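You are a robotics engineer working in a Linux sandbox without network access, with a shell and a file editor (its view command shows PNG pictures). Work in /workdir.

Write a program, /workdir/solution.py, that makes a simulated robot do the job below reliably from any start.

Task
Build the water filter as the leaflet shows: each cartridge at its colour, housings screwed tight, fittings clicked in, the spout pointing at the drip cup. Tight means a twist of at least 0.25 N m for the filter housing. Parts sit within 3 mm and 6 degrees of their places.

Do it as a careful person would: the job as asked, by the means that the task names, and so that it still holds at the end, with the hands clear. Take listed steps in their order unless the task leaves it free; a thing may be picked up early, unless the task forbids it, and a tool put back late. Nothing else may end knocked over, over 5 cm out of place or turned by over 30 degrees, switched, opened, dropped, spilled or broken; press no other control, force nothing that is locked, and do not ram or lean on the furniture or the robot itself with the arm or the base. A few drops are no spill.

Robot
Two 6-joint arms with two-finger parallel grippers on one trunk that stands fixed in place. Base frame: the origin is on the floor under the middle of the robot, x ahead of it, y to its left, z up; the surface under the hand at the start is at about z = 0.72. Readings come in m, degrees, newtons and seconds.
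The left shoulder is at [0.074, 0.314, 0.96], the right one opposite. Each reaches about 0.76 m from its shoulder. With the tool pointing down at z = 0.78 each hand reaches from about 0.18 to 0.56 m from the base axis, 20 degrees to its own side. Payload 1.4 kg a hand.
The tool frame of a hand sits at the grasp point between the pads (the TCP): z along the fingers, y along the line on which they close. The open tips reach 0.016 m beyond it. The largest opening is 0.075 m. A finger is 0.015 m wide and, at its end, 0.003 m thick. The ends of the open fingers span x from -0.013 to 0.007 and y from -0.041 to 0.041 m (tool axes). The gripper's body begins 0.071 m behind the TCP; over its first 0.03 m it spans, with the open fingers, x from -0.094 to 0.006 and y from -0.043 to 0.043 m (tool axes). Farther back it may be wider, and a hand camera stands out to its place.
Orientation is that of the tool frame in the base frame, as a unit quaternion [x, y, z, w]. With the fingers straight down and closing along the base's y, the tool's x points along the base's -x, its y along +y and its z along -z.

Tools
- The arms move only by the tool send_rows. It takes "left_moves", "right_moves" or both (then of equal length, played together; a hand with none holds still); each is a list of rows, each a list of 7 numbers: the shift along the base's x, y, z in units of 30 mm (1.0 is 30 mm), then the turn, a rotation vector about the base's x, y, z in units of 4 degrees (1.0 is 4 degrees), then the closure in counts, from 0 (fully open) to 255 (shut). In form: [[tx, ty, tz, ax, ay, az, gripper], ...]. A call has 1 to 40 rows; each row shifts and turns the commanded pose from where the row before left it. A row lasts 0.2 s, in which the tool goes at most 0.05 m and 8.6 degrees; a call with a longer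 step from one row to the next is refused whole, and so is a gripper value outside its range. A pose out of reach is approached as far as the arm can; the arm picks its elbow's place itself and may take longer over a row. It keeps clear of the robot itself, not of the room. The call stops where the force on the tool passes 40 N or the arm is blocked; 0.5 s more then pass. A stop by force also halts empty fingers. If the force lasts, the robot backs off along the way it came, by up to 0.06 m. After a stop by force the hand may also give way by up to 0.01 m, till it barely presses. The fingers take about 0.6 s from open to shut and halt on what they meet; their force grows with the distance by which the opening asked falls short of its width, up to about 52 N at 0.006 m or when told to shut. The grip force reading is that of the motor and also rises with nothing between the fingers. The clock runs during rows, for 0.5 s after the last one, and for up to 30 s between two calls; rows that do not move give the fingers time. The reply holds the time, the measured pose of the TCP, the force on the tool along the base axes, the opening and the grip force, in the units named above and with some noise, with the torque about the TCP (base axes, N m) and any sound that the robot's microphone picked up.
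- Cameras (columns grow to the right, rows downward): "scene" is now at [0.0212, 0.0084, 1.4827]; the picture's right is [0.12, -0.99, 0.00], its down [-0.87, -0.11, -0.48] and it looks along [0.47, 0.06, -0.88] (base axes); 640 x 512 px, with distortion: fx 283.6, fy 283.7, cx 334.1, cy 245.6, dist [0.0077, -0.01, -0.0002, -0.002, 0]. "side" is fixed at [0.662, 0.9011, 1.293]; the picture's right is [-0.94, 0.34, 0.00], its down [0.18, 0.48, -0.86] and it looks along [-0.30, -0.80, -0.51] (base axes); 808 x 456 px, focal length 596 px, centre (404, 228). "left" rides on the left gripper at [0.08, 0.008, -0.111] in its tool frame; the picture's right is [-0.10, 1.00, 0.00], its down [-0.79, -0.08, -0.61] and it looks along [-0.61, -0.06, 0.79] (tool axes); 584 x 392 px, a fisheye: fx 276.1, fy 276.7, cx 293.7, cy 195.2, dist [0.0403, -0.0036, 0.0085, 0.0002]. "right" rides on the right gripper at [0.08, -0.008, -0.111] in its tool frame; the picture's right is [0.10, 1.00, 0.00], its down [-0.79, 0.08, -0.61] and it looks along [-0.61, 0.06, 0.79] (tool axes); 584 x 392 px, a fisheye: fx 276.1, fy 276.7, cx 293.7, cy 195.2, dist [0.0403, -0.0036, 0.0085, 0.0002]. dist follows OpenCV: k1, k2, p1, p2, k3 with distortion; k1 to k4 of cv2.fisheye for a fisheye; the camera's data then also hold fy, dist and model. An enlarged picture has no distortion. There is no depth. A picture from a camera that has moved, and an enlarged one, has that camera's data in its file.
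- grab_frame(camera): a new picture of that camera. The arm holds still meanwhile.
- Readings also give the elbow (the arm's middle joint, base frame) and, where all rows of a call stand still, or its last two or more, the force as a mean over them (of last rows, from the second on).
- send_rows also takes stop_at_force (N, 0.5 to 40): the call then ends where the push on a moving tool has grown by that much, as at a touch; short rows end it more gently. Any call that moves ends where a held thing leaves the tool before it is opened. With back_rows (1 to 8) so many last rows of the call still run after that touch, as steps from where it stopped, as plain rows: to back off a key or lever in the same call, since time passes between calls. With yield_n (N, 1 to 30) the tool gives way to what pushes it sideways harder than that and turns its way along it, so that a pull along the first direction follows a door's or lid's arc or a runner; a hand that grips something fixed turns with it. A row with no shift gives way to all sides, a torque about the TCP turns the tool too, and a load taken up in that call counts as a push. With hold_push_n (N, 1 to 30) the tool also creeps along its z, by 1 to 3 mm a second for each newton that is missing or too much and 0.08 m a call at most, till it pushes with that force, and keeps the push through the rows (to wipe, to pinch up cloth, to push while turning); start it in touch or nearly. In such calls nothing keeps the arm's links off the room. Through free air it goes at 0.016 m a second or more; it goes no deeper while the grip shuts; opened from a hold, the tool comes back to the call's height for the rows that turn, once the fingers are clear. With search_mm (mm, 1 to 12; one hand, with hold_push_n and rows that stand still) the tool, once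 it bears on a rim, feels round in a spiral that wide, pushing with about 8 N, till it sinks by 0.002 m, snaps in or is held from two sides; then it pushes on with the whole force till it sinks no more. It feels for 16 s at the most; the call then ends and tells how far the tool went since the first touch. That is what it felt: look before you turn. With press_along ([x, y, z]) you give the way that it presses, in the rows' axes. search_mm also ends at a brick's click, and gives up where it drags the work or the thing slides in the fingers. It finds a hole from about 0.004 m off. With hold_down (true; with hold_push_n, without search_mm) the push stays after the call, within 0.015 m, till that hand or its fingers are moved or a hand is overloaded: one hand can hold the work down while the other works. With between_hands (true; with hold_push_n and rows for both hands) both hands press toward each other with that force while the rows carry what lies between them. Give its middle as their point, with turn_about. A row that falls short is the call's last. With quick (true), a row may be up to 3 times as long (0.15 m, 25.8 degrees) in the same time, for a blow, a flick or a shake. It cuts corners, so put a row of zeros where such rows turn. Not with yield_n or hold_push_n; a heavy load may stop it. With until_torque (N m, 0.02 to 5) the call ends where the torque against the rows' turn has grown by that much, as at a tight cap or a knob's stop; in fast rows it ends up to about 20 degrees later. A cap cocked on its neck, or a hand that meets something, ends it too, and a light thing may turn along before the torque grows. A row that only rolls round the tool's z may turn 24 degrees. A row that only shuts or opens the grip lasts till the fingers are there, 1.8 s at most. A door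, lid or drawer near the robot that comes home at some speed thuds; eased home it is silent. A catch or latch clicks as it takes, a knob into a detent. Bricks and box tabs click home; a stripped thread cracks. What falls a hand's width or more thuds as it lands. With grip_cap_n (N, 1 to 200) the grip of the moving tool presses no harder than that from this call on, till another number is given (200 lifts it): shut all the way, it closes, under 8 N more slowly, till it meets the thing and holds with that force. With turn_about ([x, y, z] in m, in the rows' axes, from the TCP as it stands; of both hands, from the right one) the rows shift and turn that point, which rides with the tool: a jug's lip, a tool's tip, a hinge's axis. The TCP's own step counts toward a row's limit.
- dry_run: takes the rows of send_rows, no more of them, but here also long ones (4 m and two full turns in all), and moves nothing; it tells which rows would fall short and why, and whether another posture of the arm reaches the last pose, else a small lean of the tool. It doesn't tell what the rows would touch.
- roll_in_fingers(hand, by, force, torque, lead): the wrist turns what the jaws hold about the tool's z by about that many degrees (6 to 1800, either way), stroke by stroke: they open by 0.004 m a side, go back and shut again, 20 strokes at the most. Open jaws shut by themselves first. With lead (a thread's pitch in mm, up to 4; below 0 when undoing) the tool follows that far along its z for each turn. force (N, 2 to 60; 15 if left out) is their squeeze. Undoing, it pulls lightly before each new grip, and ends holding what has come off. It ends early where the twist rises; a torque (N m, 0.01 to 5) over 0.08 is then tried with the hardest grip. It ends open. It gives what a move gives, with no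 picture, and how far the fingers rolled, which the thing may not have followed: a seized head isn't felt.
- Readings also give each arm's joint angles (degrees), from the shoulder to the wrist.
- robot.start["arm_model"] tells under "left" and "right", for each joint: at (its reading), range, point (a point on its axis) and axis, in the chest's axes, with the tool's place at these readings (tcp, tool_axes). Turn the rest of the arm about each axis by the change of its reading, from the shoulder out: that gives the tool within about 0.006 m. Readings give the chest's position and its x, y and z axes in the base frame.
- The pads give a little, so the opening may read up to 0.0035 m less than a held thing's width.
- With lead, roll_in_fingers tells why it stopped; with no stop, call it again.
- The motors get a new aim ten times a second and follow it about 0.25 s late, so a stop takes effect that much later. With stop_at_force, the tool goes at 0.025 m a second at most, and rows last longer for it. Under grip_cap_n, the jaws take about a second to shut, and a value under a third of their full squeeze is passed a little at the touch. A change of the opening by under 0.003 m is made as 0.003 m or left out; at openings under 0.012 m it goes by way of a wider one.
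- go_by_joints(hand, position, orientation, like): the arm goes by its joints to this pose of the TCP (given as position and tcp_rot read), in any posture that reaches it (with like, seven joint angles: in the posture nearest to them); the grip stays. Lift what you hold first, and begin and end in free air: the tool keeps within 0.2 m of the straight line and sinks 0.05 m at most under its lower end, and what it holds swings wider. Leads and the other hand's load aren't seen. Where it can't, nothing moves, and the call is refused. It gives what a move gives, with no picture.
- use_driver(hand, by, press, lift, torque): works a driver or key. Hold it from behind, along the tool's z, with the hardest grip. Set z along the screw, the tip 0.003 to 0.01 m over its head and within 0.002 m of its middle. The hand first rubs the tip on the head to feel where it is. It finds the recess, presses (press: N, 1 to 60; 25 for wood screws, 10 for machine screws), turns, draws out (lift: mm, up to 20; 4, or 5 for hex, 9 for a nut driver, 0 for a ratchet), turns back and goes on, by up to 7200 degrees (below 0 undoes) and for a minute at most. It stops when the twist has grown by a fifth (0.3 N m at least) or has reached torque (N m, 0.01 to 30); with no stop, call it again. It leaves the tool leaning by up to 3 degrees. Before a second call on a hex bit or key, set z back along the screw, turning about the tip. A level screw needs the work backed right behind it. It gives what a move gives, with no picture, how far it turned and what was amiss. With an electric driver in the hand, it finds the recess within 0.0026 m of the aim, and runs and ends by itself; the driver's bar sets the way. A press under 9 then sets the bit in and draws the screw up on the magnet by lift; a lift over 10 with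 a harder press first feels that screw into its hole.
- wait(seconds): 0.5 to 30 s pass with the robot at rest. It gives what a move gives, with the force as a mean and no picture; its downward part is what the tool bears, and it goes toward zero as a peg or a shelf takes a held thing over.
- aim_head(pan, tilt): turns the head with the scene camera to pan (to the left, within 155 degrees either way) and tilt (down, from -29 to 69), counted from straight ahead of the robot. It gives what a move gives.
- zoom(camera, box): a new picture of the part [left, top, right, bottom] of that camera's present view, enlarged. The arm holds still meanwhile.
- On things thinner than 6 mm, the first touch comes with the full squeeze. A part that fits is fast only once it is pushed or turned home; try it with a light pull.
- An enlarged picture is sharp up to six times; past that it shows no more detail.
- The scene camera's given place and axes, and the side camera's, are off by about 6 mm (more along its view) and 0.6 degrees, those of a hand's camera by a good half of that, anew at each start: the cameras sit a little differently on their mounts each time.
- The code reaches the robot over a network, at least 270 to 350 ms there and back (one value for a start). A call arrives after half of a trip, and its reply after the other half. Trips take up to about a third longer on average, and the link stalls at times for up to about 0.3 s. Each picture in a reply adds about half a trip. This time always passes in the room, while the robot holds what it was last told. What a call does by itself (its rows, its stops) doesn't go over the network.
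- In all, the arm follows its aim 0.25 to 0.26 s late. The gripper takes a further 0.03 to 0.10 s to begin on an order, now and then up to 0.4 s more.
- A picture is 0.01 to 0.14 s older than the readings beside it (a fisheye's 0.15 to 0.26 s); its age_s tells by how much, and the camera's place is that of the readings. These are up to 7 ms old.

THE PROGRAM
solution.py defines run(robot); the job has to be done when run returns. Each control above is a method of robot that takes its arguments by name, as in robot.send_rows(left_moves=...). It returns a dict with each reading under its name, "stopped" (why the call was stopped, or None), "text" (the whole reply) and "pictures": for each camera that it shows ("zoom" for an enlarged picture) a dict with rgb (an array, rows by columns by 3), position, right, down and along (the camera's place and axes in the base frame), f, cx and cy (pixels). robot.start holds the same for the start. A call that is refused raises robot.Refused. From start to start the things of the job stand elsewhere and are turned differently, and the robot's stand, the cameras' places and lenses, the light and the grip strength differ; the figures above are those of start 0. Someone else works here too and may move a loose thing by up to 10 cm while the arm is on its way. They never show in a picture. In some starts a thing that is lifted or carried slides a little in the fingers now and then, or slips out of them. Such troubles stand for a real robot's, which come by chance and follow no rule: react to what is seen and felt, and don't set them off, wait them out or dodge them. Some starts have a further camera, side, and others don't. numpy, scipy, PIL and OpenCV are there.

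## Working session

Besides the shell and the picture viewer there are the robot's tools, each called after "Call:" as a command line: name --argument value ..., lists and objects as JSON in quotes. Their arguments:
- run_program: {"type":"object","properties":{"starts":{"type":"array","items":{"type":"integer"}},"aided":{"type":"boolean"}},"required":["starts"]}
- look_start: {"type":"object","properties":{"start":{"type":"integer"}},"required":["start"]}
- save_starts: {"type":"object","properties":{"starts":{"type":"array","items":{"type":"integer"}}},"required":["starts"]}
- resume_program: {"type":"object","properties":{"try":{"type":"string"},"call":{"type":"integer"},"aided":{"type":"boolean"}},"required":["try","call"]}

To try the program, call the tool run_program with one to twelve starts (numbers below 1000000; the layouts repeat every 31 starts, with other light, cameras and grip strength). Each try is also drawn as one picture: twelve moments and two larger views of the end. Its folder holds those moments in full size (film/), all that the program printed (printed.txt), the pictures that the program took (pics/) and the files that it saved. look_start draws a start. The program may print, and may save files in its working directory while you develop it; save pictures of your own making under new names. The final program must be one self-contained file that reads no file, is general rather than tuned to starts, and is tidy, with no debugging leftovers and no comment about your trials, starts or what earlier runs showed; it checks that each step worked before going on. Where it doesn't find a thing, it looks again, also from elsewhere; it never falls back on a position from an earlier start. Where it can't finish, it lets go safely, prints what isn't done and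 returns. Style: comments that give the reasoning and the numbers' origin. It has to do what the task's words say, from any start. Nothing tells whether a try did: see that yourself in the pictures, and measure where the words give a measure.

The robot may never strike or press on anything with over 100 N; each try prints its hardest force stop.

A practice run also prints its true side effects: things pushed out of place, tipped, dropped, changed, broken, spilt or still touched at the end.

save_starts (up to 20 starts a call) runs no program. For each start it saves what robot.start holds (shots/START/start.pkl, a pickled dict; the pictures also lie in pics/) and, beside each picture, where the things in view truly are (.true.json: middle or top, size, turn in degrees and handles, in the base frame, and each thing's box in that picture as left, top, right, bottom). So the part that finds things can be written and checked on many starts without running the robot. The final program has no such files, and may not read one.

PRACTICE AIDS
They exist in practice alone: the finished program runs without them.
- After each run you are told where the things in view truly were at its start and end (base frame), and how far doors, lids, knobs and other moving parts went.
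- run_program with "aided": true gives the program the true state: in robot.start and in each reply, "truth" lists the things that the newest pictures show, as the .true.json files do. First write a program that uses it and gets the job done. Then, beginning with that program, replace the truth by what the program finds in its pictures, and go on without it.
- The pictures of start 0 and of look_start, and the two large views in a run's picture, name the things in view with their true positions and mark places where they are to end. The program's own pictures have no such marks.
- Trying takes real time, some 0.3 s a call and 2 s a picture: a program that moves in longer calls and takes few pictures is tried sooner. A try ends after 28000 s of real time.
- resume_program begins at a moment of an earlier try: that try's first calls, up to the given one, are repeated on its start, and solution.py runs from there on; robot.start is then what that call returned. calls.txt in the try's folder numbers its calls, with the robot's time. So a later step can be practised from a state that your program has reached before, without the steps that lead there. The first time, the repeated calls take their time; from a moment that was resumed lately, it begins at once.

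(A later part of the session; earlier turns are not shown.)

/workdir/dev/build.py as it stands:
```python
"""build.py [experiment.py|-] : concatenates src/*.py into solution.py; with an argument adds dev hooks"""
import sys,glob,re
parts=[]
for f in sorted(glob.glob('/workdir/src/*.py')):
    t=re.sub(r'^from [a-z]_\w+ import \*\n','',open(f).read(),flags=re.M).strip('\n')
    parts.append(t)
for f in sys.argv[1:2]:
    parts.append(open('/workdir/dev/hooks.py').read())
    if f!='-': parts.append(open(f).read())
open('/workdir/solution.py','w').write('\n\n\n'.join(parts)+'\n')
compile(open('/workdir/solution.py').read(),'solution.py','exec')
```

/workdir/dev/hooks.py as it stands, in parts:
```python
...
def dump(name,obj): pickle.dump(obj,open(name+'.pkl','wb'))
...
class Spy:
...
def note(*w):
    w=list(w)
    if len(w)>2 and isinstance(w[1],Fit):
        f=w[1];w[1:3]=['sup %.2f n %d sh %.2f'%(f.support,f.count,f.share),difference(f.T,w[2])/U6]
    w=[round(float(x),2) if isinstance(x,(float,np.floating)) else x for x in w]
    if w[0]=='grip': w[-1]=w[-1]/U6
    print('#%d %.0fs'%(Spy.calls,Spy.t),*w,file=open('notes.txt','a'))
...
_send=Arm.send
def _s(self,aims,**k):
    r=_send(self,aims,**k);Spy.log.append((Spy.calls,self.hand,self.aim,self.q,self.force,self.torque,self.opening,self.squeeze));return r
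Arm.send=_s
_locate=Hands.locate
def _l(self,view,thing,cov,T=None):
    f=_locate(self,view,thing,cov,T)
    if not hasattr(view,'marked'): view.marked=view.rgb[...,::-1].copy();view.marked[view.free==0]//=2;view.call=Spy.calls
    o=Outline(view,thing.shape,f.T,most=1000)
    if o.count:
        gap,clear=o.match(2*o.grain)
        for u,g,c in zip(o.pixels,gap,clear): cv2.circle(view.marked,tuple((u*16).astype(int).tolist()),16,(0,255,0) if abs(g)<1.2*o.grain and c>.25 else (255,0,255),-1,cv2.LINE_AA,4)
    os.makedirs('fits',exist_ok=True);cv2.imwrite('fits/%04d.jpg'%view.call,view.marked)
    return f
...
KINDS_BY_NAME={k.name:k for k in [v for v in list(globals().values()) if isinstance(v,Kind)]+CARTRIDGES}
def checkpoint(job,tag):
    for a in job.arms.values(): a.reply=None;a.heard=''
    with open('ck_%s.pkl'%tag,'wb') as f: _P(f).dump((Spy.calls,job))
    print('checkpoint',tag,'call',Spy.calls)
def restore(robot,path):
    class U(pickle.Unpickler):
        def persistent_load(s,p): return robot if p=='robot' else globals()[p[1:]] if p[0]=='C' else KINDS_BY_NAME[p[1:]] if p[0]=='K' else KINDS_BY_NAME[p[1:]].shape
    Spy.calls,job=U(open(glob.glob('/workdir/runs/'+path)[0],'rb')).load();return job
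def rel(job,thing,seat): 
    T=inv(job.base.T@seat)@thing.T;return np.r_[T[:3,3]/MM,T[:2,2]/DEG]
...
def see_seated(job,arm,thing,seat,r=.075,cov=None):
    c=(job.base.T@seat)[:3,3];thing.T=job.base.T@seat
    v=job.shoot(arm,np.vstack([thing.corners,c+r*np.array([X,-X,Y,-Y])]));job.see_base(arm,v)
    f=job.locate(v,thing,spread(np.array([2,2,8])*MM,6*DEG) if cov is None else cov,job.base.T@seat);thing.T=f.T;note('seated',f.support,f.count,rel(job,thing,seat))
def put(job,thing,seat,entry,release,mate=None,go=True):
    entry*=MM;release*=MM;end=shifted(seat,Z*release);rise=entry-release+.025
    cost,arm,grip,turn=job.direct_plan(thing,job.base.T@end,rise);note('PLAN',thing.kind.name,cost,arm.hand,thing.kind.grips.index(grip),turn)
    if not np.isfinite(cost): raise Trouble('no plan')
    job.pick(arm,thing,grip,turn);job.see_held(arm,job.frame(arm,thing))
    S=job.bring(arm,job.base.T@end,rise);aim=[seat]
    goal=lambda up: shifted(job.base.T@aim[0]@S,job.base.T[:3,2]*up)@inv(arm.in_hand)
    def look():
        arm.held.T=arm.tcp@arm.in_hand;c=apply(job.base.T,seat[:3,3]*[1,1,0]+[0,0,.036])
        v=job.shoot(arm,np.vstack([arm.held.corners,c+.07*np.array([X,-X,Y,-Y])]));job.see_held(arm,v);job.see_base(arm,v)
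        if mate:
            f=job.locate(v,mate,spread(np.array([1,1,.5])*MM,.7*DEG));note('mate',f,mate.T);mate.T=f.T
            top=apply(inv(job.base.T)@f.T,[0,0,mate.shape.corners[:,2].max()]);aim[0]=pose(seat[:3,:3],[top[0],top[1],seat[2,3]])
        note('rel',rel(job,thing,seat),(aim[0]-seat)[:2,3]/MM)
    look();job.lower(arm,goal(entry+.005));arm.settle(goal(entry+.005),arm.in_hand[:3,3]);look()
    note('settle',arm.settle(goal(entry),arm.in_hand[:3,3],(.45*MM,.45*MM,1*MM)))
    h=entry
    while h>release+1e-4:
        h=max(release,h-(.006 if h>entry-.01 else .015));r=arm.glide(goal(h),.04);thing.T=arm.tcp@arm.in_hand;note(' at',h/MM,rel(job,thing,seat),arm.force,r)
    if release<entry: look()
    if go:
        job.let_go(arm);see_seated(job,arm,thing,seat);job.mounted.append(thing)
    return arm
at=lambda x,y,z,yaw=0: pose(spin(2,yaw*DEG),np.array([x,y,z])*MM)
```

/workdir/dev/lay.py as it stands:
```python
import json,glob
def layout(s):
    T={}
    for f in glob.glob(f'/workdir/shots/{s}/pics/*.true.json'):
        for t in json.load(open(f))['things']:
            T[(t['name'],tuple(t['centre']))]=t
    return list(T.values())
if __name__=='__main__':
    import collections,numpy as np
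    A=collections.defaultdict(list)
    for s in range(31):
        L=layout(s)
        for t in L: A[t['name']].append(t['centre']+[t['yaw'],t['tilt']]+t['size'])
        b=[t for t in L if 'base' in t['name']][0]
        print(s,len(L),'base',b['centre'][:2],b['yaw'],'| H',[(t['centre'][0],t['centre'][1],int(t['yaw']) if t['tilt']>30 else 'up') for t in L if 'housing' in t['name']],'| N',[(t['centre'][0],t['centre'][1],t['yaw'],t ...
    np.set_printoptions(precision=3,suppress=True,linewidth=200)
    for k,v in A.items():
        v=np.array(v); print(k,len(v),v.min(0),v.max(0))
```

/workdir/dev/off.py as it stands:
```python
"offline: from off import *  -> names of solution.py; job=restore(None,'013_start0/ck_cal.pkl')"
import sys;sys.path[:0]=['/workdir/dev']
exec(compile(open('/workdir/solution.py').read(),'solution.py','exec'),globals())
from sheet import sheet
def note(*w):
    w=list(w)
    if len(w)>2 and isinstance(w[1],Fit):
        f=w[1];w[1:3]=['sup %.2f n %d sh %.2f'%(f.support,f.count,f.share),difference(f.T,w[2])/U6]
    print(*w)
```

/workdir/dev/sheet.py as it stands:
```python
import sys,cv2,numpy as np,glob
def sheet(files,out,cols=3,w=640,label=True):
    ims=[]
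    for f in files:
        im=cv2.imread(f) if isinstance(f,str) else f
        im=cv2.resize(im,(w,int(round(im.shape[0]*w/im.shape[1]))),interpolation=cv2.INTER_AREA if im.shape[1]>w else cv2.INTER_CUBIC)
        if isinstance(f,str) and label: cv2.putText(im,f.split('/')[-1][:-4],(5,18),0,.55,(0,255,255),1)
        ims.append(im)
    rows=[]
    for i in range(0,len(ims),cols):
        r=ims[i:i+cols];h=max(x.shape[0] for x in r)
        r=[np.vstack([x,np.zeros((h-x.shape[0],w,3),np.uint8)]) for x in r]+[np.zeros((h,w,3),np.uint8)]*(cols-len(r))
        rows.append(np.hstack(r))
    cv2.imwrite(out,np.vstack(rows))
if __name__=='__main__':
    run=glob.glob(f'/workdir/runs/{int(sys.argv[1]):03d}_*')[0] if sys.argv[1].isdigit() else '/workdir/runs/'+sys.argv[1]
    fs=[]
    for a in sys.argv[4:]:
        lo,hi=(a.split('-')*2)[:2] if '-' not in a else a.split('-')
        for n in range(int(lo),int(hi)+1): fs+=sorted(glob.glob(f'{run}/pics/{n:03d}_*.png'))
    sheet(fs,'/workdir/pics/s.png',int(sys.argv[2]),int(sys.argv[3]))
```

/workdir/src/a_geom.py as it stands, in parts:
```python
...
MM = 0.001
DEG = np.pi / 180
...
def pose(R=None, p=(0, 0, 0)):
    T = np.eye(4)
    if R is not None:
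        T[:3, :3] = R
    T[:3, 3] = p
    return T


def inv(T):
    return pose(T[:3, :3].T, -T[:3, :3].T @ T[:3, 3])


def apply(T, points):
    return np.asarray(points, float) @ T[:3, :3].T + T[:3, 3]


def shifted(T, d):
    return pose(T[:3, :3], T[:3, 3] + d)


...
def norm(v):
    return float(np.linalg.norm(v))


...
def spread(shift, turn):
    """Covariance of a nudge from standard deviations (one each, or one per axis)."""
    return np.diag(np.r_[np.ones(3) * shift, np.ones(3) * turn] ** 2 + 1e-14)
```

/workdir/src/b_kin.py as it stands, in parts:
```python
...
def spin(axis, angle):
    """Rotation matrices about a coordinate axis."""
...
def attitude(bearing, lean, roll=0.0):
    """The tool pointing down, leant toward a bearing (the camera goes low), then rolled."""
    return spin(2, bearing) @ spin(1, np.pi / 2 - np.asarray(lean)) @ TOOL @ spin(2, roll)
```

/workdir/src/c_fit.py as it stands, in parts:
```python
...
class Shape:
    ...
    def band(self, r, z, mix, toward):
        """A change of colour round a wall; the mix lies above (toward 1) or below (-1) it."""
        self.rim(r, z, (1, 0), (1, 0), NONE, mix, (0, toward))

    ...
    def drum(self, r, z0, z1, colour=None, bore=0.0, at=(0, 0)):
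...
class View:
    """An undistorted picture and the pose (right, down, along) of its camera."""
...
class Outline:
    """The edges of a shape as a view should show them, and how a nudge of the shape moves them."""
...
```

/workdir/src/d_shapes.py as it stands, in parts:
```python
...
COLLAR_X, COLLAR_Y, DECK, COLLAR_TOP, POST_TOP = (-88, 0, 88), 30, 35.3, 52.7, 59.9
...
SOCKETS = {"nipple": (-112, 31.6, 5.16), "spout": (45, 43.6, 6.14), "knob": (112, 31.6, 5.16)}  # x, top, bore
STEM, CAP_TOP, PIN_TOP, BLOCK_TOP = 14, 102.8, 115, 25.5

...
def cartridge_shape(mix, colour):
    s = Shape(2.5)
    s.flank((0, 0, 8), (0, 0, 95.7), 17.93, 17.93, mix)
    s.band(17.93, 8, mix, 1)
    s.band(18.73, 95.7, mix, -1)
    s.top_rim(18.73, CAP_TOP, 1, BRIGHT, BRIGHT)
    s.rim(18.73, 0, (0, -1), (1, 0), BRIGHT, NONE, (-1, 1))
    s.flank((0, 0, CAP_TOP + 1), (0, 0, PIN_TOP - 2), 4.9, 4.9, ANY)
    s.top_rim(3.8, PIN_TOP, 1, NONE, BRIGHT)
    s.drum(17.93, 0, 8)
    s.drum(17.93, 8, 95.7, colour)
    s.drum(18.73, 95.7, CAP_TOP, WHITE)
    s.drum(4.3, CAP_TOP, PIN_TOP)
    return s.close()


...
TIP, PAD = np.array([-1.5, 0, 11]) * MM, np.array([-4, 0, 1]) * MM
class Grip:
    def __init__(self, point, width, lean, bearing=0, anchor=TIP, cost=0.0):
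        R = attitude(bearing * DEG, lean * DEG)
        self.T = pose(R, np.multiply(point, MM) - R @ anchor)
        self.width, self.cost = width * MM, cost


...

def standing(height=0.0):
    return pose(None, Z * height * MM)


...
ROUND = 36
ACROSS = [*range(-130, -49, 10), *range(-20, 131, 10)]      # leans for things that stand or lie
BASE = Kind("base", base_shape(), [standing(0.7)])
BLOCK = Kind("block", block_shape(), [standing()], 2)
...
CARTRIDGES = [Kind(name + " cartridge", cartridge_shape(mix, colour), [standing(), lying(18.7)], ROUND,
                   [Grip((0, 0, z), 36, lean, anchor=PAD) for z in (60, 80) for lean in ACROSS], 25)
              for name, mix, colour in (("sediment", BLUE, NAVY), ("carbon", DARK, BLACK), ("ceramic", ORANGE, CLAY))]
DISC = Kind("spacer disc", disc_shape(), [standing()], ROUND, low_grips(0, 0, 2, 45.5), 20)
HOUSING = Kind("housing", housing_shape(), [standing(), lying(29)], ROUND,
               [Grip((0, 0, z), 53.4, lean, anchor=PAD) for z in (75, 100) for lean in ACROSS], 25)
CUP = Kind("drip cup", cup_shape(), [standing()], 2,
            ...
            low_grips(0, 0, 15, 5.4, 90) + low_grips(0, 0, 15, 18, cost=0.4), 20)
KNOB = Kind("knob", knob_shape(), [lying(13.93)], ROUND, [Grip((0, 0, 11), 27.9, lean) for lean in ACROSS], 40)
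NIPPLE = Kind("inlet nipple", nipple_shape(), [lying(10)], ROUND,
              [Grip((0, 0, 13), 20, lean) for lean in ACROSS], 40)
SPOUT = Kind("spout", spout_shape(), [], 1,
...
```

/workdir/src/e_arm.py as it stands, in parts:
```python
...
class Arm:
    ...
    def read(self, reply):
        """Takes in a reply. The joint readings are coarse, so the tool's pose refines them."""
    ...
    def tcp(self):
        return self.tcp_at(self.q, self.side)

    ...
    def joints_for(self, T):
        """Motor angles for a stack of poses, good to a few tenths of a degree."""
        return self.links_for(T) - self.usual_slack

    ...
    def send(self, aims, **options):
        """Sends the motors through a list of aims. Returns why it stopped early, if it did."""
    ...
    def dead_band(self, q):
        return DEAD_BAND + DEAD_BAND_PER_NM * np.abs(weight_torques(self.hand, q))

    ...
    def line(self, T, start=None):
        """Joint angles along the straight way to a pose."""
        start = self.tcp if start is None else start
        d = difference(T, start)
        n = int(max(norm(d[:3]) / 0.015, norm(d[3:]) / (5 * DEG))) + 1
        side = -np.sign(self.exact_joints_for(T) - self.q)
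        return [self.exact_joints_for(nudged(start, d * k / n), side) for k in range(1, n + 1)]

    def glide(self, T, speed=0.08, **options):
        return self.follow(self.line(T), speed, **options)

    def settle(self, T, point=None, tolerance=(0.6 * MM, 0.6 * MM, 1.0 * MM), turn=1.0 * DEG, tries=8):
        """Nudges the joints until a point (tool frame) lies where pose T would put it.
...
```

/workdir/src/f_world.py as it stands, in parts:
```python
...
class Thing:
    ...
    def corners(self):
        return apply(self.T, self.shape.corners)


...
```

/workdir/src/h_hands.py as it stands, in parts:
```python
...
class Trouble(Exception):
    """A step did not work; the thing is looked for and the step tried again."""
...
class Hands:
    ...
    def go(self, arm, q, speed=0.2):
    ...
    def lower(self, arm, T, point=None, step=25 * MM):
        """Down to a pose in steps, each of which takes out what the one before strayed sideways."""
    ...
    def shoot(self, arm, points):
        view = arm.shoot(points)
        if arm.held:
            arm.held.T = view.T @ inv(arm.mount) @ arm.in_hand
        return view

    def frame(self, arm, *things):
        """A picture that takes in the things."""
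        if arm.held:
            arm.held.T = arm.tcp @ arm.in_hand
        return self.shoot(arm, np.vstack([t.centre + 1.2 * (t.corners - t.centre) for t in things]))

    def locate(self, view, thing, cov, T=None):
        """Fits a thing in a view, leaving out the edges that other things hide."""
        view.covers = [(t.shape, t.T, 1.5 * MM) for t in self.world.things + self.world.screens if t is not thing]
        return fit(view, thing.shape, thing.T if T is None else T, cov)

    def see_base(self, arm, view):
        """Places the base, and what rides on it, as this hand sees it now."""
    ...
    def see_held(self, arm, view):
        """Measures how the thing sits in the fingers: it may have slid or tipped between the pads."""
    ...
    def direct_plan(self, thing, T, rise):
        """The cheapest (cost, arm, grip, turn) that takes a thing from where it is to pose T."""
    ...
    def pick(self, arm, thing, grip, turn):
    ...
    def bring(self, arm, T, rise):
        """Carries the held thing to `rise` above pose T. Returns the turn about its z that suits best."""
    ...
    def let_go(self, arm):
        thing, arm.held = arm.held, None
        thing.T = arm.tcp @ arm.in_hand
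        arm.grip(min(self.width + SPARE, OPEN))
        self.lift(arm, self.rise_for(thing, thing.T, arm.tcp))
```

View /workdir/pics/s.png

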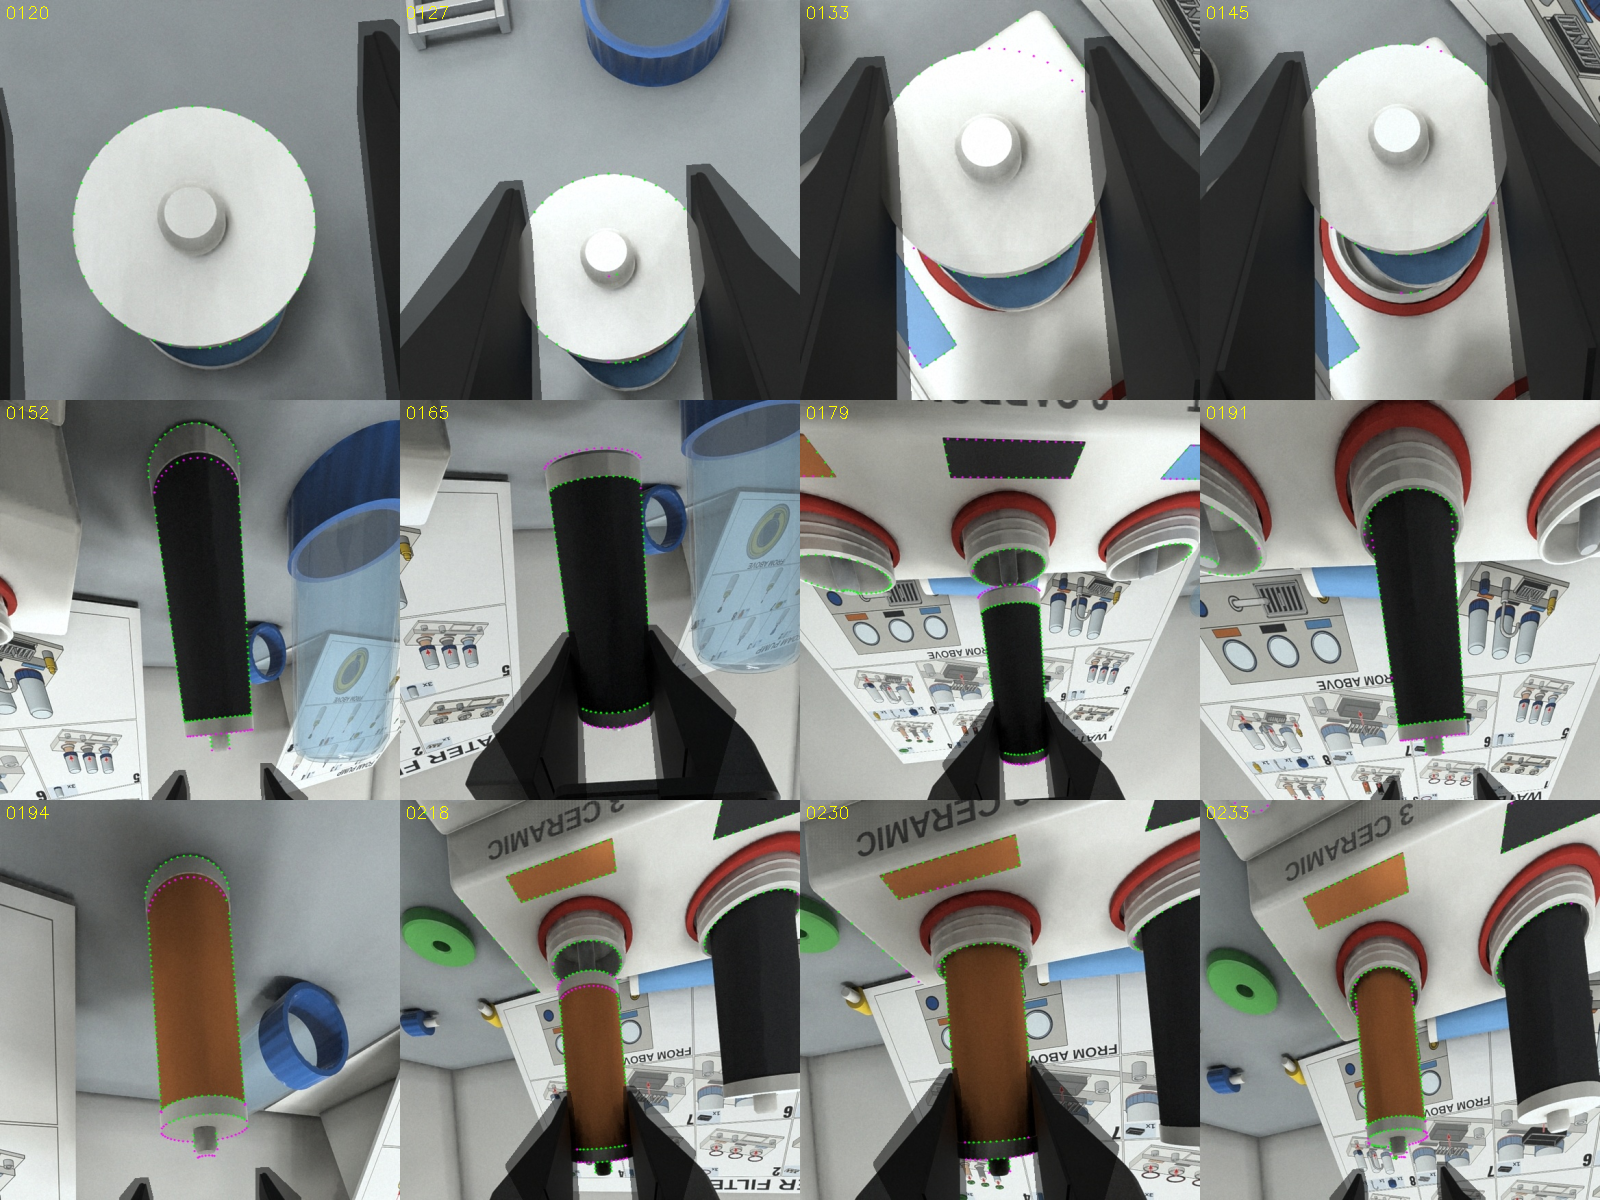

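```bash
cd /workdir && df -h . | tail -1 && python3 - <<'E'
s=open('src/d_shapes.py').read()
s=s.replace("14, 102.8, 115, 25.5","14, 105, 115, 25.5").replace("95.7","98").replace("(0, 0, 8), (0, 0, 98)","(0, 0, 7), (0, 0, 98)").replace("s.band(17.93, 8,","s.band(17.93, 7,").replace("s.drum(17.93, 0, 8)","s.drum(17.93, 0, 7)").replace("s.drum(17.93, 8, 98","s.drum(17.93, 7, 98")
s=s.replace('''        self.width, self.cost = width * MM, cost
''','''        self.width, self.cost = width * MM, cost
''')
s=s.replace('''def standing(height''','''def side_grips(heights, width, anchor, least):
    """Grips across a round thing that stands or lies. Leans under `least` only serve to move it
    about, since the camera would not see past the thing to where it is to go."""
    return [Grip((0, 0, z), width, lean, anchor=anchor, cost=max(0, (least + 20 - lean) / 30) if lean >= least else np.inf)
            for z in heights for lean in (*range(-130, -49, 10), *range(-20, 131, 10))]


def standing(height''')
s=s.replace("[Grip((0, 0, z), 36, lean, anchor=PAD) for z in (60, 80) for lean in ACROSS]","side_grips((60, 80), 36, PAD, 30)")
s=s.replace("[Grip((0, 0, z), 53.4, lean, anchor=PAD) for z in (75, 100) for lean in ACROSS]","side_grips((75, 100), 53.4, PAD, 40)")
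s=s.replace("[Grip((0, 0, 11), 27.9, lean) for lean in ACROSS]","side_grips([11], 27.9, TIP, 20)")
s=s.replace("[Grip((0, 0, 13), 20, lean) for lean in ACROSS]","side_grips([13], 20, TIP, 20)")
s=s.replace('''ACROSS = [*range(-130, -49, 10), *range(-20, 131, 10)]      # leans for things that stand or lie
''','')
open('src/d_shapes.py','w').write(s)
s=open('dev/hooks.py').read()
s=s.replace("Spy.log.append((Spy.calls,self.hand,self.aim,self.q,self.force,self.torque,self.opening,self.squeeze));return r","pickle.dump(dict(call=Spy.calls,hand=self.hand,aim0=a0,q0=q0,aims=np.array(aims),aim=self.aim,q=self.q,force=self.force,torque=self.torque,opening=self.opening,squeeze=self.squeeze,held=self.held and self.held.kind.name,who=sys._getframe(1).f_code.co_name,stop=r),open('moves.pkl','ab'));return r")
s=s.replace("    r=_send(self,aims,**k);","    a0,q0=self.aim,self.q;r=_send(self,aims,**k);")
s=s.replace("    o=Outline(view,thing.shape,f.T,most=1000)\n","    pickle.dump(dict(call=view.call,kind=thing.kind.name,viewT=view.T,f=view.f,key=view.key,free=np.packbits(view.free[::2,::2]),T0=thing.T if T is None else T,cov=cov,T=f.T,sup=f.support,who=sys._getframe(1).f_code.co_name,covers=[(t.kind.name,t.T) for t in self.world.things if t is not thing]),open('fits.pkl','ab'))\n    o=Outline(view,thing.shape,f.T,most=1000)\n")
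s=s.replace("_locate=Hands.locate","""_vi=View.__init__
def _v(self,p,T): _vi(self,p,T);self.key=(p.get('position'),p.get('along'),p['f'])
View.__init__=_v
_locate=Hands.locate""")
s=s[:s.index("def put(job")]+'''def put(job,thing,seat,entry,release,mate=None,go=True):
    entry*=MM;release*=MM;end=shifted(seat,Z*release);rise=entry-release+.025
    cost,arm,grip,turn=job.direct_plan(thing,job.base.T@end,rise);note('PLAN',thing.kind.name,cost,arm.hand,thing.kind.grips.index(grip),turn)
    if not np.isfinite(cost): raise Trouble('no plan')
    job.pick(arm,thing,grip,turn);job.see_held(arm,job.frame(arm,thing))
    S=job.bring(arm,job.base.T@end,rise);aim=[seat]
    goal=lambda up: shifted(job.base.T@aim[0]@S,job.base.T[:3,2]*up)@inv(arm.in_hand)
    def look():
        arm.held.T=arm.tcp@arm.in_hand;c=apply(job.base.T,seat[:3,3]*[1,1,0]+[0,0,.036])
        v=job.shoot(arm,np.vstack([arm.held.corners,c+.07*np.array([X,-X,Y,-Y])]));job.see_held(arm,v);job.see_base(arm,v)
        if mate:
            f=job.locate(v,mate,spread(np.array([1,1,.5])*MM,.7*DEG));note('mate',f,mate.T);mate.T=f.T
            top=apply(inv(job.base.T)@f.T,[0,0,mate.shape.corners[:,2].max()]);aim[0]=pose(seat[:3,:3],[top[0],top[1],seat[2,3]])
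        note('rel',rel(job,thing,seat),(aim[0]-seat)[:2,3]/MM)
    def state(tag): thing.T=arm.tcp@arm.in_hand;r=rel(job,thing,aim[0]);note(tag,r,arm.force);return r[2]*MM
    look();job.lower(arm,goal(entry+.005))
    for attempt in range(4):
        arm.settle(goal(entry+.004),arm.in_hand[:3,3],(1*MM,1*MM,2*MM));look();p=arm.in_hand[:3,3]
        ok=arm.settle(goal(entry+.001),p,(.45*MM,.45*MM,1*MM));h=state('settled %d'%ok)
        if release>=entry: break
        for k in range(3):
            arm.settle(goal(entry-.005),p,(.5*MM,.5*MM,1.5*MM),1.5*DEG,1);h=state(' nudge')
            if h<entry-.0035: break
        if h<entry-.0035: break
        arm.glide(goal(entry+.005))
    else: raise Trouble('stuck')
    while h>release+.002 and release<entry:
        r=arm.glide(goal(max(release,h-.02)),.04);h0,h=h,state(' at')
        if h>h0-.001: break
    if release<entry: look()
    if go:
        job.let_go(arm);see_seated(job,arm,thing,seat);job.mounted.append(thing)
    return arm
at=lambda x,y,z,yaw=0: pose(spin(2,yaw*DEG),np.array([x,y,z])*MM)
'''
open('dev/hooks.py','w').write(s)
s=open('dev/off.py').read()
s+='''
import json
def records(path):
    out=[]
    for f in sorted(glob.glob('/workdir/runs/'+path)):
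        with open(f,'rb') as h:
            while 1:
                try: out.append(dict(pickle.load(h),run=os.path.dirname(f)))
                except EOFError: break
    return out
_js={}
def view_of(r):
    if r['run'] not in _js: _js[r['run']]=[(f,json.load(open(f))) for f in glob.glob(r['run']+'/pics/*zoom.json')]
    f,j=min(_js[r['run']],key=lambda x:norm(np.subtract(x[1]['position'],r['key'][0]))*100+norm(np.subtract(x[1]['along'],r['key'][1]))*10+abs(x[1]['f']-r['key'][2])*.01)
    v=View(dict(j,rgb=cv2.imread(f[:-4]+'png')[...,::-1].copy()),r['viewT']);v.free=np.kron(np.unpackbits(r['free'])[:292*292].reshape(292,292),np.ones((2,2),np.uint8))
    v.covers=[(KINDS_BY_NAME[k].shape,T,1.5*MM) for k,T in r['covers'] if k in KINDS_BY_NAME];return v
'''
open('dev/off.py','w').write(s)
E
cat runs/016*/pics/$(ls runs/016*/pics | grep zoom.json | head -1) | tr -d ' \n' | cut -c1-400
cat > dev/x4.py <<'E'
def run(robot):
    robot=Spy(robot);job=restore(robot,'016_start0/ck_rings.pkl');of=lambda k:[t for t in job.world.things if t.kind is k]
    for x,k in zip(COLLAR_X,CARTRIDGES): put(job,of(k)[0],at(x,COLLAR_Y,DECK),24.6,2)
    checkpoint(job,'carts')
    for x,k,t in zip(COLLAR_X,CARTRIDGES,of(DISC)[::-1]): put(job,t,at(x,COLLAR_Y,DECK+CAP_TOP),10,2,of(k)[0])
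    checkpoint(job,'discs')
E
python3 dev/build.py dev/x4.py
```

```text
/dev/vda        252G  3.0G   79G   4% /
{"position":[0.2505,0.1289,0.9064],"right":[-0.0611,0.9942,-0.0891],"down":[0.8645,0.0973,0.4931],"along":[0.4989,-0.0469,-0.8653],"f":1364.5,"cx":40.4,"cy":549.7,"age_s":0.184}
```

Call:
resume_program --try "016_start0" --call 116

```text
start 0: the program crashed; ended at 490 s after 235 calls; force stops 0; side effects: filter spacer is still touched; picture: runs/017_start0/film.png
truly, at the start (base frame, m): water filter base middle [0.483, 0.079, 0.75], turned -94.0 degrees; seal ring middle [0.312, 0.158, 0.734], turned -81.0 degrees; sediment cartridge middle [0.304, 0.233, 0.777], turned 176.0 degrees; spacer disc middle [0.322, -0.364, 0.725], turned -51.0 degrees; seal ring middle [0.326, 0.071, 0.734], turned -81.0 degrees; carbon cartridge middle [0.484, 0.269, 0.777], turned -87.0 degrees; spacer disc middle [0.408, -0.328, 0.725], turned 30.0 degrees; seal ring middle [0.339, -0.015, 0.734], turned -81.0 degrees; ceramic cartridge middle [0.578, 0.317, 0.777], turned 89.0 degrees; spacer disc middle [0.502, -0.12, 0.725], turned 43.0 degrees; drip cup middle [0.264, -0.138, 0.73], turned -113.0 degrees; drip grid middle [0.282, 0.417, 0.733], turned 81.0 degrees; filter housing middle [0.355, 0.361, 0.785], turned -84.0 degrees; filter housing middle [0.463, 0.343, 0.785], turned -71.0 degrees; filter housing middle [0.663, 0.407, 0.748], turned -4.0 degrees; inlet nipple middle [0.606, -0.161, 0.73], turned 82.0 degrees
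truly, at the end (base frame, m): water filter base middle [0.483, 0.079, 0.75], turned -94.0 degrees; seal ring middle [0.52, 0.164, 0.758], turned 169.0 degrees; sediment cartridge middle [0.519, 0.164, 0.813], turned 126.0 degrees; spacer disc middle [0.322, -0.365, 0.764], turned -51.0 degrees; seal ring middle [0.513, 0.075, 0.758], turned -27.0 degrees; carbon cartridge middle [0.513, 0.076, 0.813], turned -114.0 degrees; spacer disc middle [0.427, 0.059, 0.757], turned -170.0 degrees; seal ring middle [0.506, -0.011, 0.758], turned -161.0 degrees; ceramic cartridge middle [0.505, -0.011, 0.813], turned 25.0 degrees; spacer disc middle [0.519, 0.164, 0.866], turned 46.0 degrees; drip cup middle [0.264, -0.138, 0.73], turned -113.0 degrees; drip grid middle [0.282, 0.417, 0.733], turned 81.0 degrees; filter housing middle [0.355, 0.361, 0.785], turned -84.0 degrees; filter housing middle [0.463, 0.343, 0.785], turned -71.0 degrees; filter housing middle [0.663, 0.407, 0.748], turned -4.0 degrees; inlet nipple middle [0.606, -0.161, 0.73], turned 82.0 degrees
checkpoint carts call 280
Traceback (most recent call last):
  File "solution.py", line 1498, in run
    for x,k,t in zip(COLLAR_X,CARTRIDGES,of(DISC)[::-1]): put(job,t,at(x,COLLAR_Y,DECK+CAP_TOP),10,2,of(k)[0])
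                                                          ~~~^^^^^^^^^^^^^^^^^^^^^^^^^^^^^^^^^^^^^^^^^^^^^^^^^
  File "solution.py", line 1462, in put
    S=job.bring(arm,job.base.T@end,rise);aim=[seat]
  File "solution.py", line 1373, in bring
    raise Trouble("it can't be put there with this grip")
<run_path>.Trouble: it can't be put there with this grip
```

```bash
cd /workdir && grep -v -E " (held|base|mate) sup (0.[789]|1)" runs/017*/notes.txt | cut -c1-130
```

```text
#116 0s PLAN sediment cartridge 1.05 right 43 26
#120 192s pick sup 0.82 n 151 sh 1.00 [ 0.34  1.26  2.15  1.39 -0.13 -0.01]
#130 206s grip 35.8 24.4 [-0.01  0.1   0.48  0.39 -0.07  0.11]
#132 208s held sup 0.69 n 107 sh 0.73 [-0.69 -2.44  0.29 -3.29  0.92  0.01]
#134 212s rel [ 2.25 -3.36 42.46 -1.3   0.83] [0. 0.]
#139 217s base sup 0.69 n 86 sh 0.20 [-0.21 -0.29  0.06 -0.02 -0.09  0.24]
#139 217s rel [-0.91  1.27 30.07  0.62 -0.77] [0. 0.]
#145 224s settled 1 [-0.02 -0.07 25.05  0.16 -0.54] [ 0.4 -0.2  0.6]
#146 225s  nudge [-2.65  1.51 25.72  0.96 -1.02] [ 0.7 -0.3 -0.9]
#147 226s  nudge [-0.89  0.59 22.41  0.41 -0.75] [-0.5 -1.2  2. ]
#148 227s  nudge [-0.75  0.44 21.66  0.37 -0.7 ] [-1.5 -1.4  2.6]
#152 231s rel [-0.39 -0.58 27.98 -0.1   0.48] [0. 0.]
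#156 235s settled 1 [-0.07 -0.08 25.18  0.12  0.15] [-2.4 -2.4  2.3]
#157 236s  nudge [-0.31  1.09 22.65  0.31 -0.04] [3.  2.5 1.4]
#158 238s  nudge [-0.37 -0.11 20.53  0.4   0.22] [-4.7 -5.4  4.6]
#159 239s  at [ 0.22 -0.45  1.1  -0.21  0.3 ] [-3.  -5.3  2.6]
#160 239s rel [ 0.77 -0.36  0.76  0.12 -0.27] [0. 0.]
#163 244s seated 0.82 108 [ 0.72 -0.51  0.19 -0.92  1.06]
#163 244s PLAN carbon cartridge 1.04 left 43 12
#167 254s pick sup 0.85 n 152 sh 1.00 [-0.08  1.41  0.77  0.95 -1.3   0.02]
#173 262s grip 36.3 25.8 [ 0.46  0.46 -0.52 -0.18 -0.   -0.06]
#179 272s rel [-4.31 -1.87 43.09  1.49  1.32] [0. 0.]
#183 277s rel [-0.51  1.88 28.12  0.06  0.03] [0. 0.]
#191 286s settled 0 [-0.33 -0.79 24.49  0.03  0.67] [-2.7  2.6  1.2]
#192 286s  nudge [ 0.23  1.47 23.27  0.07  0.04] [-1.1 -0.6  3.8]
#193 288s  nudge [ 0.6   1.76 22.99 -0.04 -0.08] [-3.3  2.7  3.2]
#194 288s  nudge [ 0.23  1.55 22.13  0.01 -0.03] [-3.7  2.4  4.9]
#199 293s rel [-0.27 -1.46 28.31  0.29  0.61] [0. 0.]
#207 302s settled 0 [-0.97 -0.89 23.9   0.33  0.28] [ 0.  -0.4 -2.1]
#208 303s  nudge [ 0.83  1.51 23.88 -0.3  -0.45] [ 1.6 -1.7 -1.2]
#209 304s  nudge [ 0.52  1.2  23.   -0.16 -0.38] [-2.6  1.5  4.7]
#210 305s  nudge [ 0.78  1.82 22.41 -0.33 -0.59] [-4.1  2.3  5.2]
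#214 308s rel [-0.35  0.25 29.64  0.1   0.5 ] [0. 0.]
#222 317s settled 0 [ 0.05 -0.41 24.37  0.05  0.4 ] [ 2.  -0.8 -1.9]
#223 318s  nudge [ 0.89  1.72 23.95 -0.41 -0.46] [-4.9  4.   3.7]
#224 319s  nudge [ 1.27  2.53 23.57 -0.62 -0.68] [-2.2  1.   4.1]
#225 320s  nudge [ 1.55  2.76 23.28 -0.72 -0.75] [-1.3  1.9  5.3]
#230 324s rel [-0.55  0.1  28.31  0.42  0.21] [0. 0.]
#238 333s settled 0 [-1.14 -1.87 23.62  0.4   0.35] [ 1.1  0.9 -2. ]
#239 334s  nudge [-0.68 -0.85 20.6   0.19  0.09] [-0.7  0.9  3.1]
#240 336s  at [-0.22 -1.49  0.82  0.17  0.42] [-2.9  0.8  2.9]
#241 336s rel [ 0.17 -0.59 -0.14  0.47 -1.37] [0. 0.]
#244 340s seated 0.83 108 [ 0.27 -1.82  0.32 -0.04  1.08]
#244 340s PLAN ceramic cartridge 1.32 left 41 30
#247 345s pick sup 0.83 n 184 sh 1.00 [-1.    1.65  1.02  0.7  -0.86  0.01]
#253 354s grip 36.5 24.8 [ 0.78 -0.37 -0.51 -0.32 -0.27  0.06]
#258 363s rel [-8.56 -8.09 37.69  1.73  2.46] [0. 0.]
#267 373s rel [ 1.41  0.56 29.01  0.15  0.34] [0. 0.]
#274 380s settled 1 [ 0.03  0.14 24.99  0.59  0.48] [ 2.9 -1.7 -3. ]
#275 382s  nudge [-0.35 -0.   20.08  0.18 -0.32] [ 4.6 -2.2 -1.4]
#276 384s  at [ 0.69 -1.43  1.18 -0.1   0.15] [ 0.5 -2.1  2. ]
#277 384s rel [-1.44 -1.77  2.41  1.14  2.23] [0. 0.]
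#280 388s seated 0.8 145 [-0.5  -1.14  0.01  0.25  1.04]
#280 388s PLAN spacer disc 1.07 left 6 32
#284 395s pick sup 0.84 n 95 sh 1.00 [ 3.41 -0.18 -0.92  0.16  0.64  0.02]
#290 403s grip 44.6 18.8 [-0.39  0.76 -0.94  0.36  0.14  0.08]
#295 413s mate sup 0.61 n 145 sh 0.80 [-0.16  0.57  0.12  1.24  0.04 -0.  ]
#295 413s rel [ 1.83 -0.66 31.02  0.51  0.57] [0.8  1.68]
#297 415s mate sup 0.66 n 120 sh 0.65 [-0.1   0.09  0.09  0.   -0.05 -0.  ]
#297 415s rel [ 1.06  0.94 13.75 -0.16  0.85] [0.74 1.46]
#300 419s settled 1 [ 0.09  0.16 10.4  -0.18 -0.05] [ 2.4 -0.4 -1.5]
#301 420s  nudge [ 0.21  0.65  7.95 -0.15  0.01] [-5.8  1.9  1.2]
#302 421s  nudge [-0.2  -0.38  3.14  0.02  0.59] [ 2.7 -0.7  0.8]
#303 421s rel [ 0.43  1.67  3.32 -0.    0.75] [ 0.97 -0.33]
#306 425s seated 1.0 60 [ 0.28  2.43 -0.52  0.08  1.5 ]
#306 425s PLAN spacer disc 0.73 right 6 0
#310 433s pick sup 0.82 n 93 sh 1.00 [ 3.42  0.8   0.32 -0.58  0.3  -0.  ]
#316 440s grip 44.6 20.0 [ 0.88 -0.59 -0.55  0.13 -0.26  0.08]
#321 451s mate sup 0.67 n 144 sh 0.79 [ 0.14 -1.59 -0.24 -0.05 -0.26  0.01]
#321 451s rel [ 1.35 -0.99 30.75 -1.13  0.75] [ 1.22 -0.77]
#325 455s mate sup 0.68 n 117 sh 0.64 [-0.58 -1.39 -1.17  0.74 -0.9  -0.02]
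#325 455s rel [ 0.6   1.15 10.04  0.02 -0.02] [ 3.24 -4.42]
#333 464s settled 0 [ 0.36  0.02 12.01 -0.22  0.96] [3.7 3.2 0.9]
#334 465s  nudge [ 0.82 -0.95  4.28 -0.68  1.51] [-4.3 -3.6  0.9]
#335 467s  at [-0.91  0.71  3.57 -0.2  -0.07] [5.3 5.9 2.5]
#336 467s base sup 0.56 n 108 sh 0.26 [-1.49 -1.22  0.09  0.08 -0.03  0.21]
#336 467s mate sup 0.54 n 92 sh 0.50 [ 0.96 -0.58  0.74 -0.42  0.56  0.03]
#336 467s rel [ 2.    0.31 -5.65 -0.63  0.22] [-0.5  -5.98]
#337 469s REPLY None {"right joints allow a turn about the tool's z of": [120.0, -120.0], 'heard': 'thud'}
#339 471s base sup 0.56 n 43 sh 0.10 [-2.18 -0.86  2.41  0.24 -0.03  0.35]
#339 471s seated 0.05 93 [ 0.18  0.34 -2.79 -9.3   1.08]
#339 471s PLAN spacer disc 1.45 right 6 34
#343 479s pick sup 0.81 n 94 sh 1.00 [ 2.25 -1.61  0.47  0.27  0.76  0.  ]
#349 487s grip 44.6 18.5 [ 1.23  0.11 -0.29  0.03 -0.61  0.1 ]
```

```bash
cd /workdir && cat > dev/plot.py <<'E'
import cv2,numpy as np
def scatter(series,xr,yr,title='',size=(520,380),grid=None):
    W,H=size;im=np.full((H,W,3),255,np.uint8)
    px=lambda x,y:(int((x-xr[0])/(xr[1]-xr[0])*W),int(H-(y-yr[0])/(yr[1]-yr[0])*H))
    gx,gy=grid or ((xr[1]-xr[0])/8,(yr[1]-yr[0])/8)
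    for x in np.arange(np.ceil(xr[0]/gx)*gx,xr[1],gx): cv2.line(im,px(x,yr[0]),px(x,yr[1]),(200,)*3 if abs(x)>1e-9 else (90,)*3);cv2.putText(im,'%g'%round(x,3),(px(x,0)[0]+2,H-3),0,.35,(0,0,0))
    for y in np.arange(np.ceil(yr[0]/gy)*gy,yr[1],gy): cv2.line(im,px(xr[0],y),px(xr[1],y),(200,)*3 if abs(y)>1e-9 else (90,)*3);cv2.putText(im,'%g'%round(y,3),(2,px(0,y)[1]-2),0,.35,(0,0,0))
    for xs,ys,c in series:
        for x,y in zip(xs,ys):
            if np.isfinite(x+y): cv2.circle(im,px(x,y),2,c,-1)
    cv2.putText(im,title,(30,14),0,.5,(0,0,0));return im
E
python3 - <<'E'
import sys;sys.path[:0]=['/workdir/dev']
from off import *
from plot import scatter
M=records('017*/moves.pkl')
ims=[]
for j in range(6):
    S=[]
    for h,c in (('left',(200,0,0)),('right',(0,0,220))):
        R=[m for m in M if m['hand']==h and m['who']=='settle']
        S.append(([(m['aim']-m['q0'])[j]/DEG for m in R],[(m['q']-m['q0'])[j]/DEG for m in R],c))
    ims.append(scatter(S,(-2,2),(-1.5,1.5),'j%d dq vs aim-q0'%j,grid=(.5,.5)))
for j in range(6):
    S=[]
    for h,c in (('left',(200,0,0)),('right',(0,0,220))):
        R=[m for m in M if m['hand']==h and m['who'] in('follow','settle') and abs((m['q']-m['q0'])[j])>.05*DEG]
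        S.append(([np.sign((m['q']-m['q0'])[j])*np.log10(abs((m['q']-m['q0'])[j])/DEG*20) for m in R],[(m['aim']-m['q'])[j]/DEG for m in R],c))
    ims.append(scatter(S,(-3.5,3.5),(-1.5,1.5),'j%d final lead vs log(20 dq)'%j,grid=(1,.5)))
sheet(ims,'/workdir/pics/s.png',3,520)
E
```

```text
(no output)
```

View /workdir/pics/s.png

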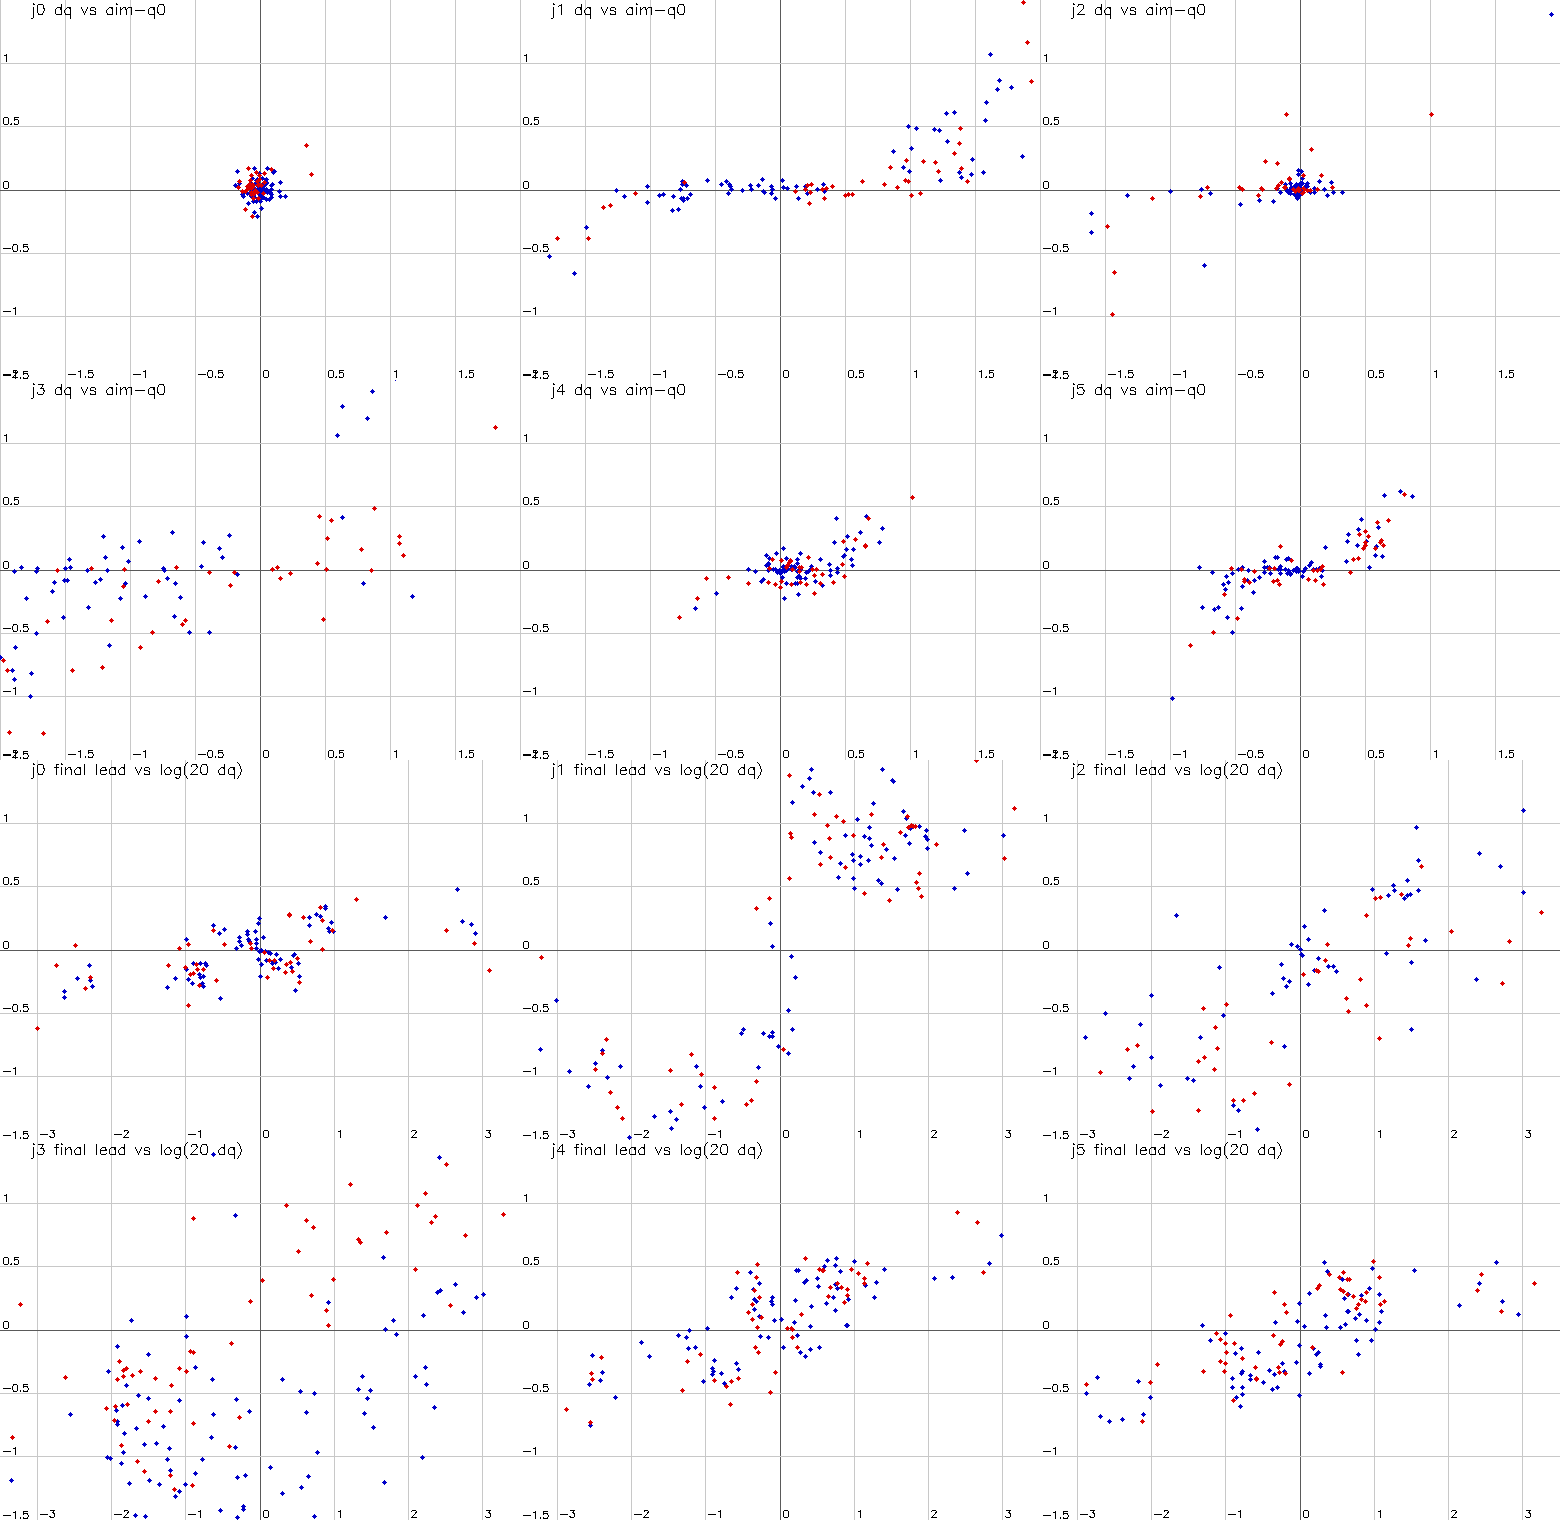

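```bash
cd /workdir && cat > dev/x5.py <<'E'
def run(robot):
    robot=Spy(robot);job=restore(robot,'016_start0/ck_rings.pkl');arm=job.arms['left']
    job.go(arm,arm.joints_for(pose(attitude(-30*DEG,55*DEG),[.5,.08,.87])));D={}
    def rec(tag,aims): arm.send(aims);D.setdefault(tag,[]).append((arm.aim,arm.q,np.array(arm.reply['left_joint angles']),arm.force,arm.torque,arm.reply['left_position']))
    for k in range(8): rec('still',[arm.aim])
    s=np.array([1,-1,1,-1,1,1])*DEG
    for sign in (1,-1,1):
        for k in range(32): rec('stair',[arm.aim+sign*.12*s])
    for step in (.3,.6):
      for sign in (-1,1):
        for k in range(12): rec('step%g'%step,[arm.aim+sign*step*s])
    rng=np.random.default_rng(0);c=arm.aim.copy();band=arm.dead_band(arm.q)
    for k in range(16):
        a=c+rng.uniform(-.7,.7,6)*DEG
        rec('dither',[a+band*A for A in (1.9,1.9,-1.7,-1.7,1.5,1.5,-1.3,-1.3,1.15,1.15,-1,-1,.85,.85,-.7,-.7,0)])
    for k in range(16):
        a=c+rng.uniform(-.7,.7,6)*DEG
        rec('fast',[a+band*A for A in (4,-3.7,3.4,-3.1,2.8,-2.5,2.2,-1.9,1.6,-1.3,1,-.5,0)])
    for k in range(16):
        a=c+rng.uniform(-.7,.7,6)*DEG
        rec('oneside',[a+s*A for A in (-3,-3,-3,-2,-1.2,-.6,-.2,0)])
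    dump('D',D)
E
python3 dev/build.py dev/x5.py
```

```text
(no output)
```

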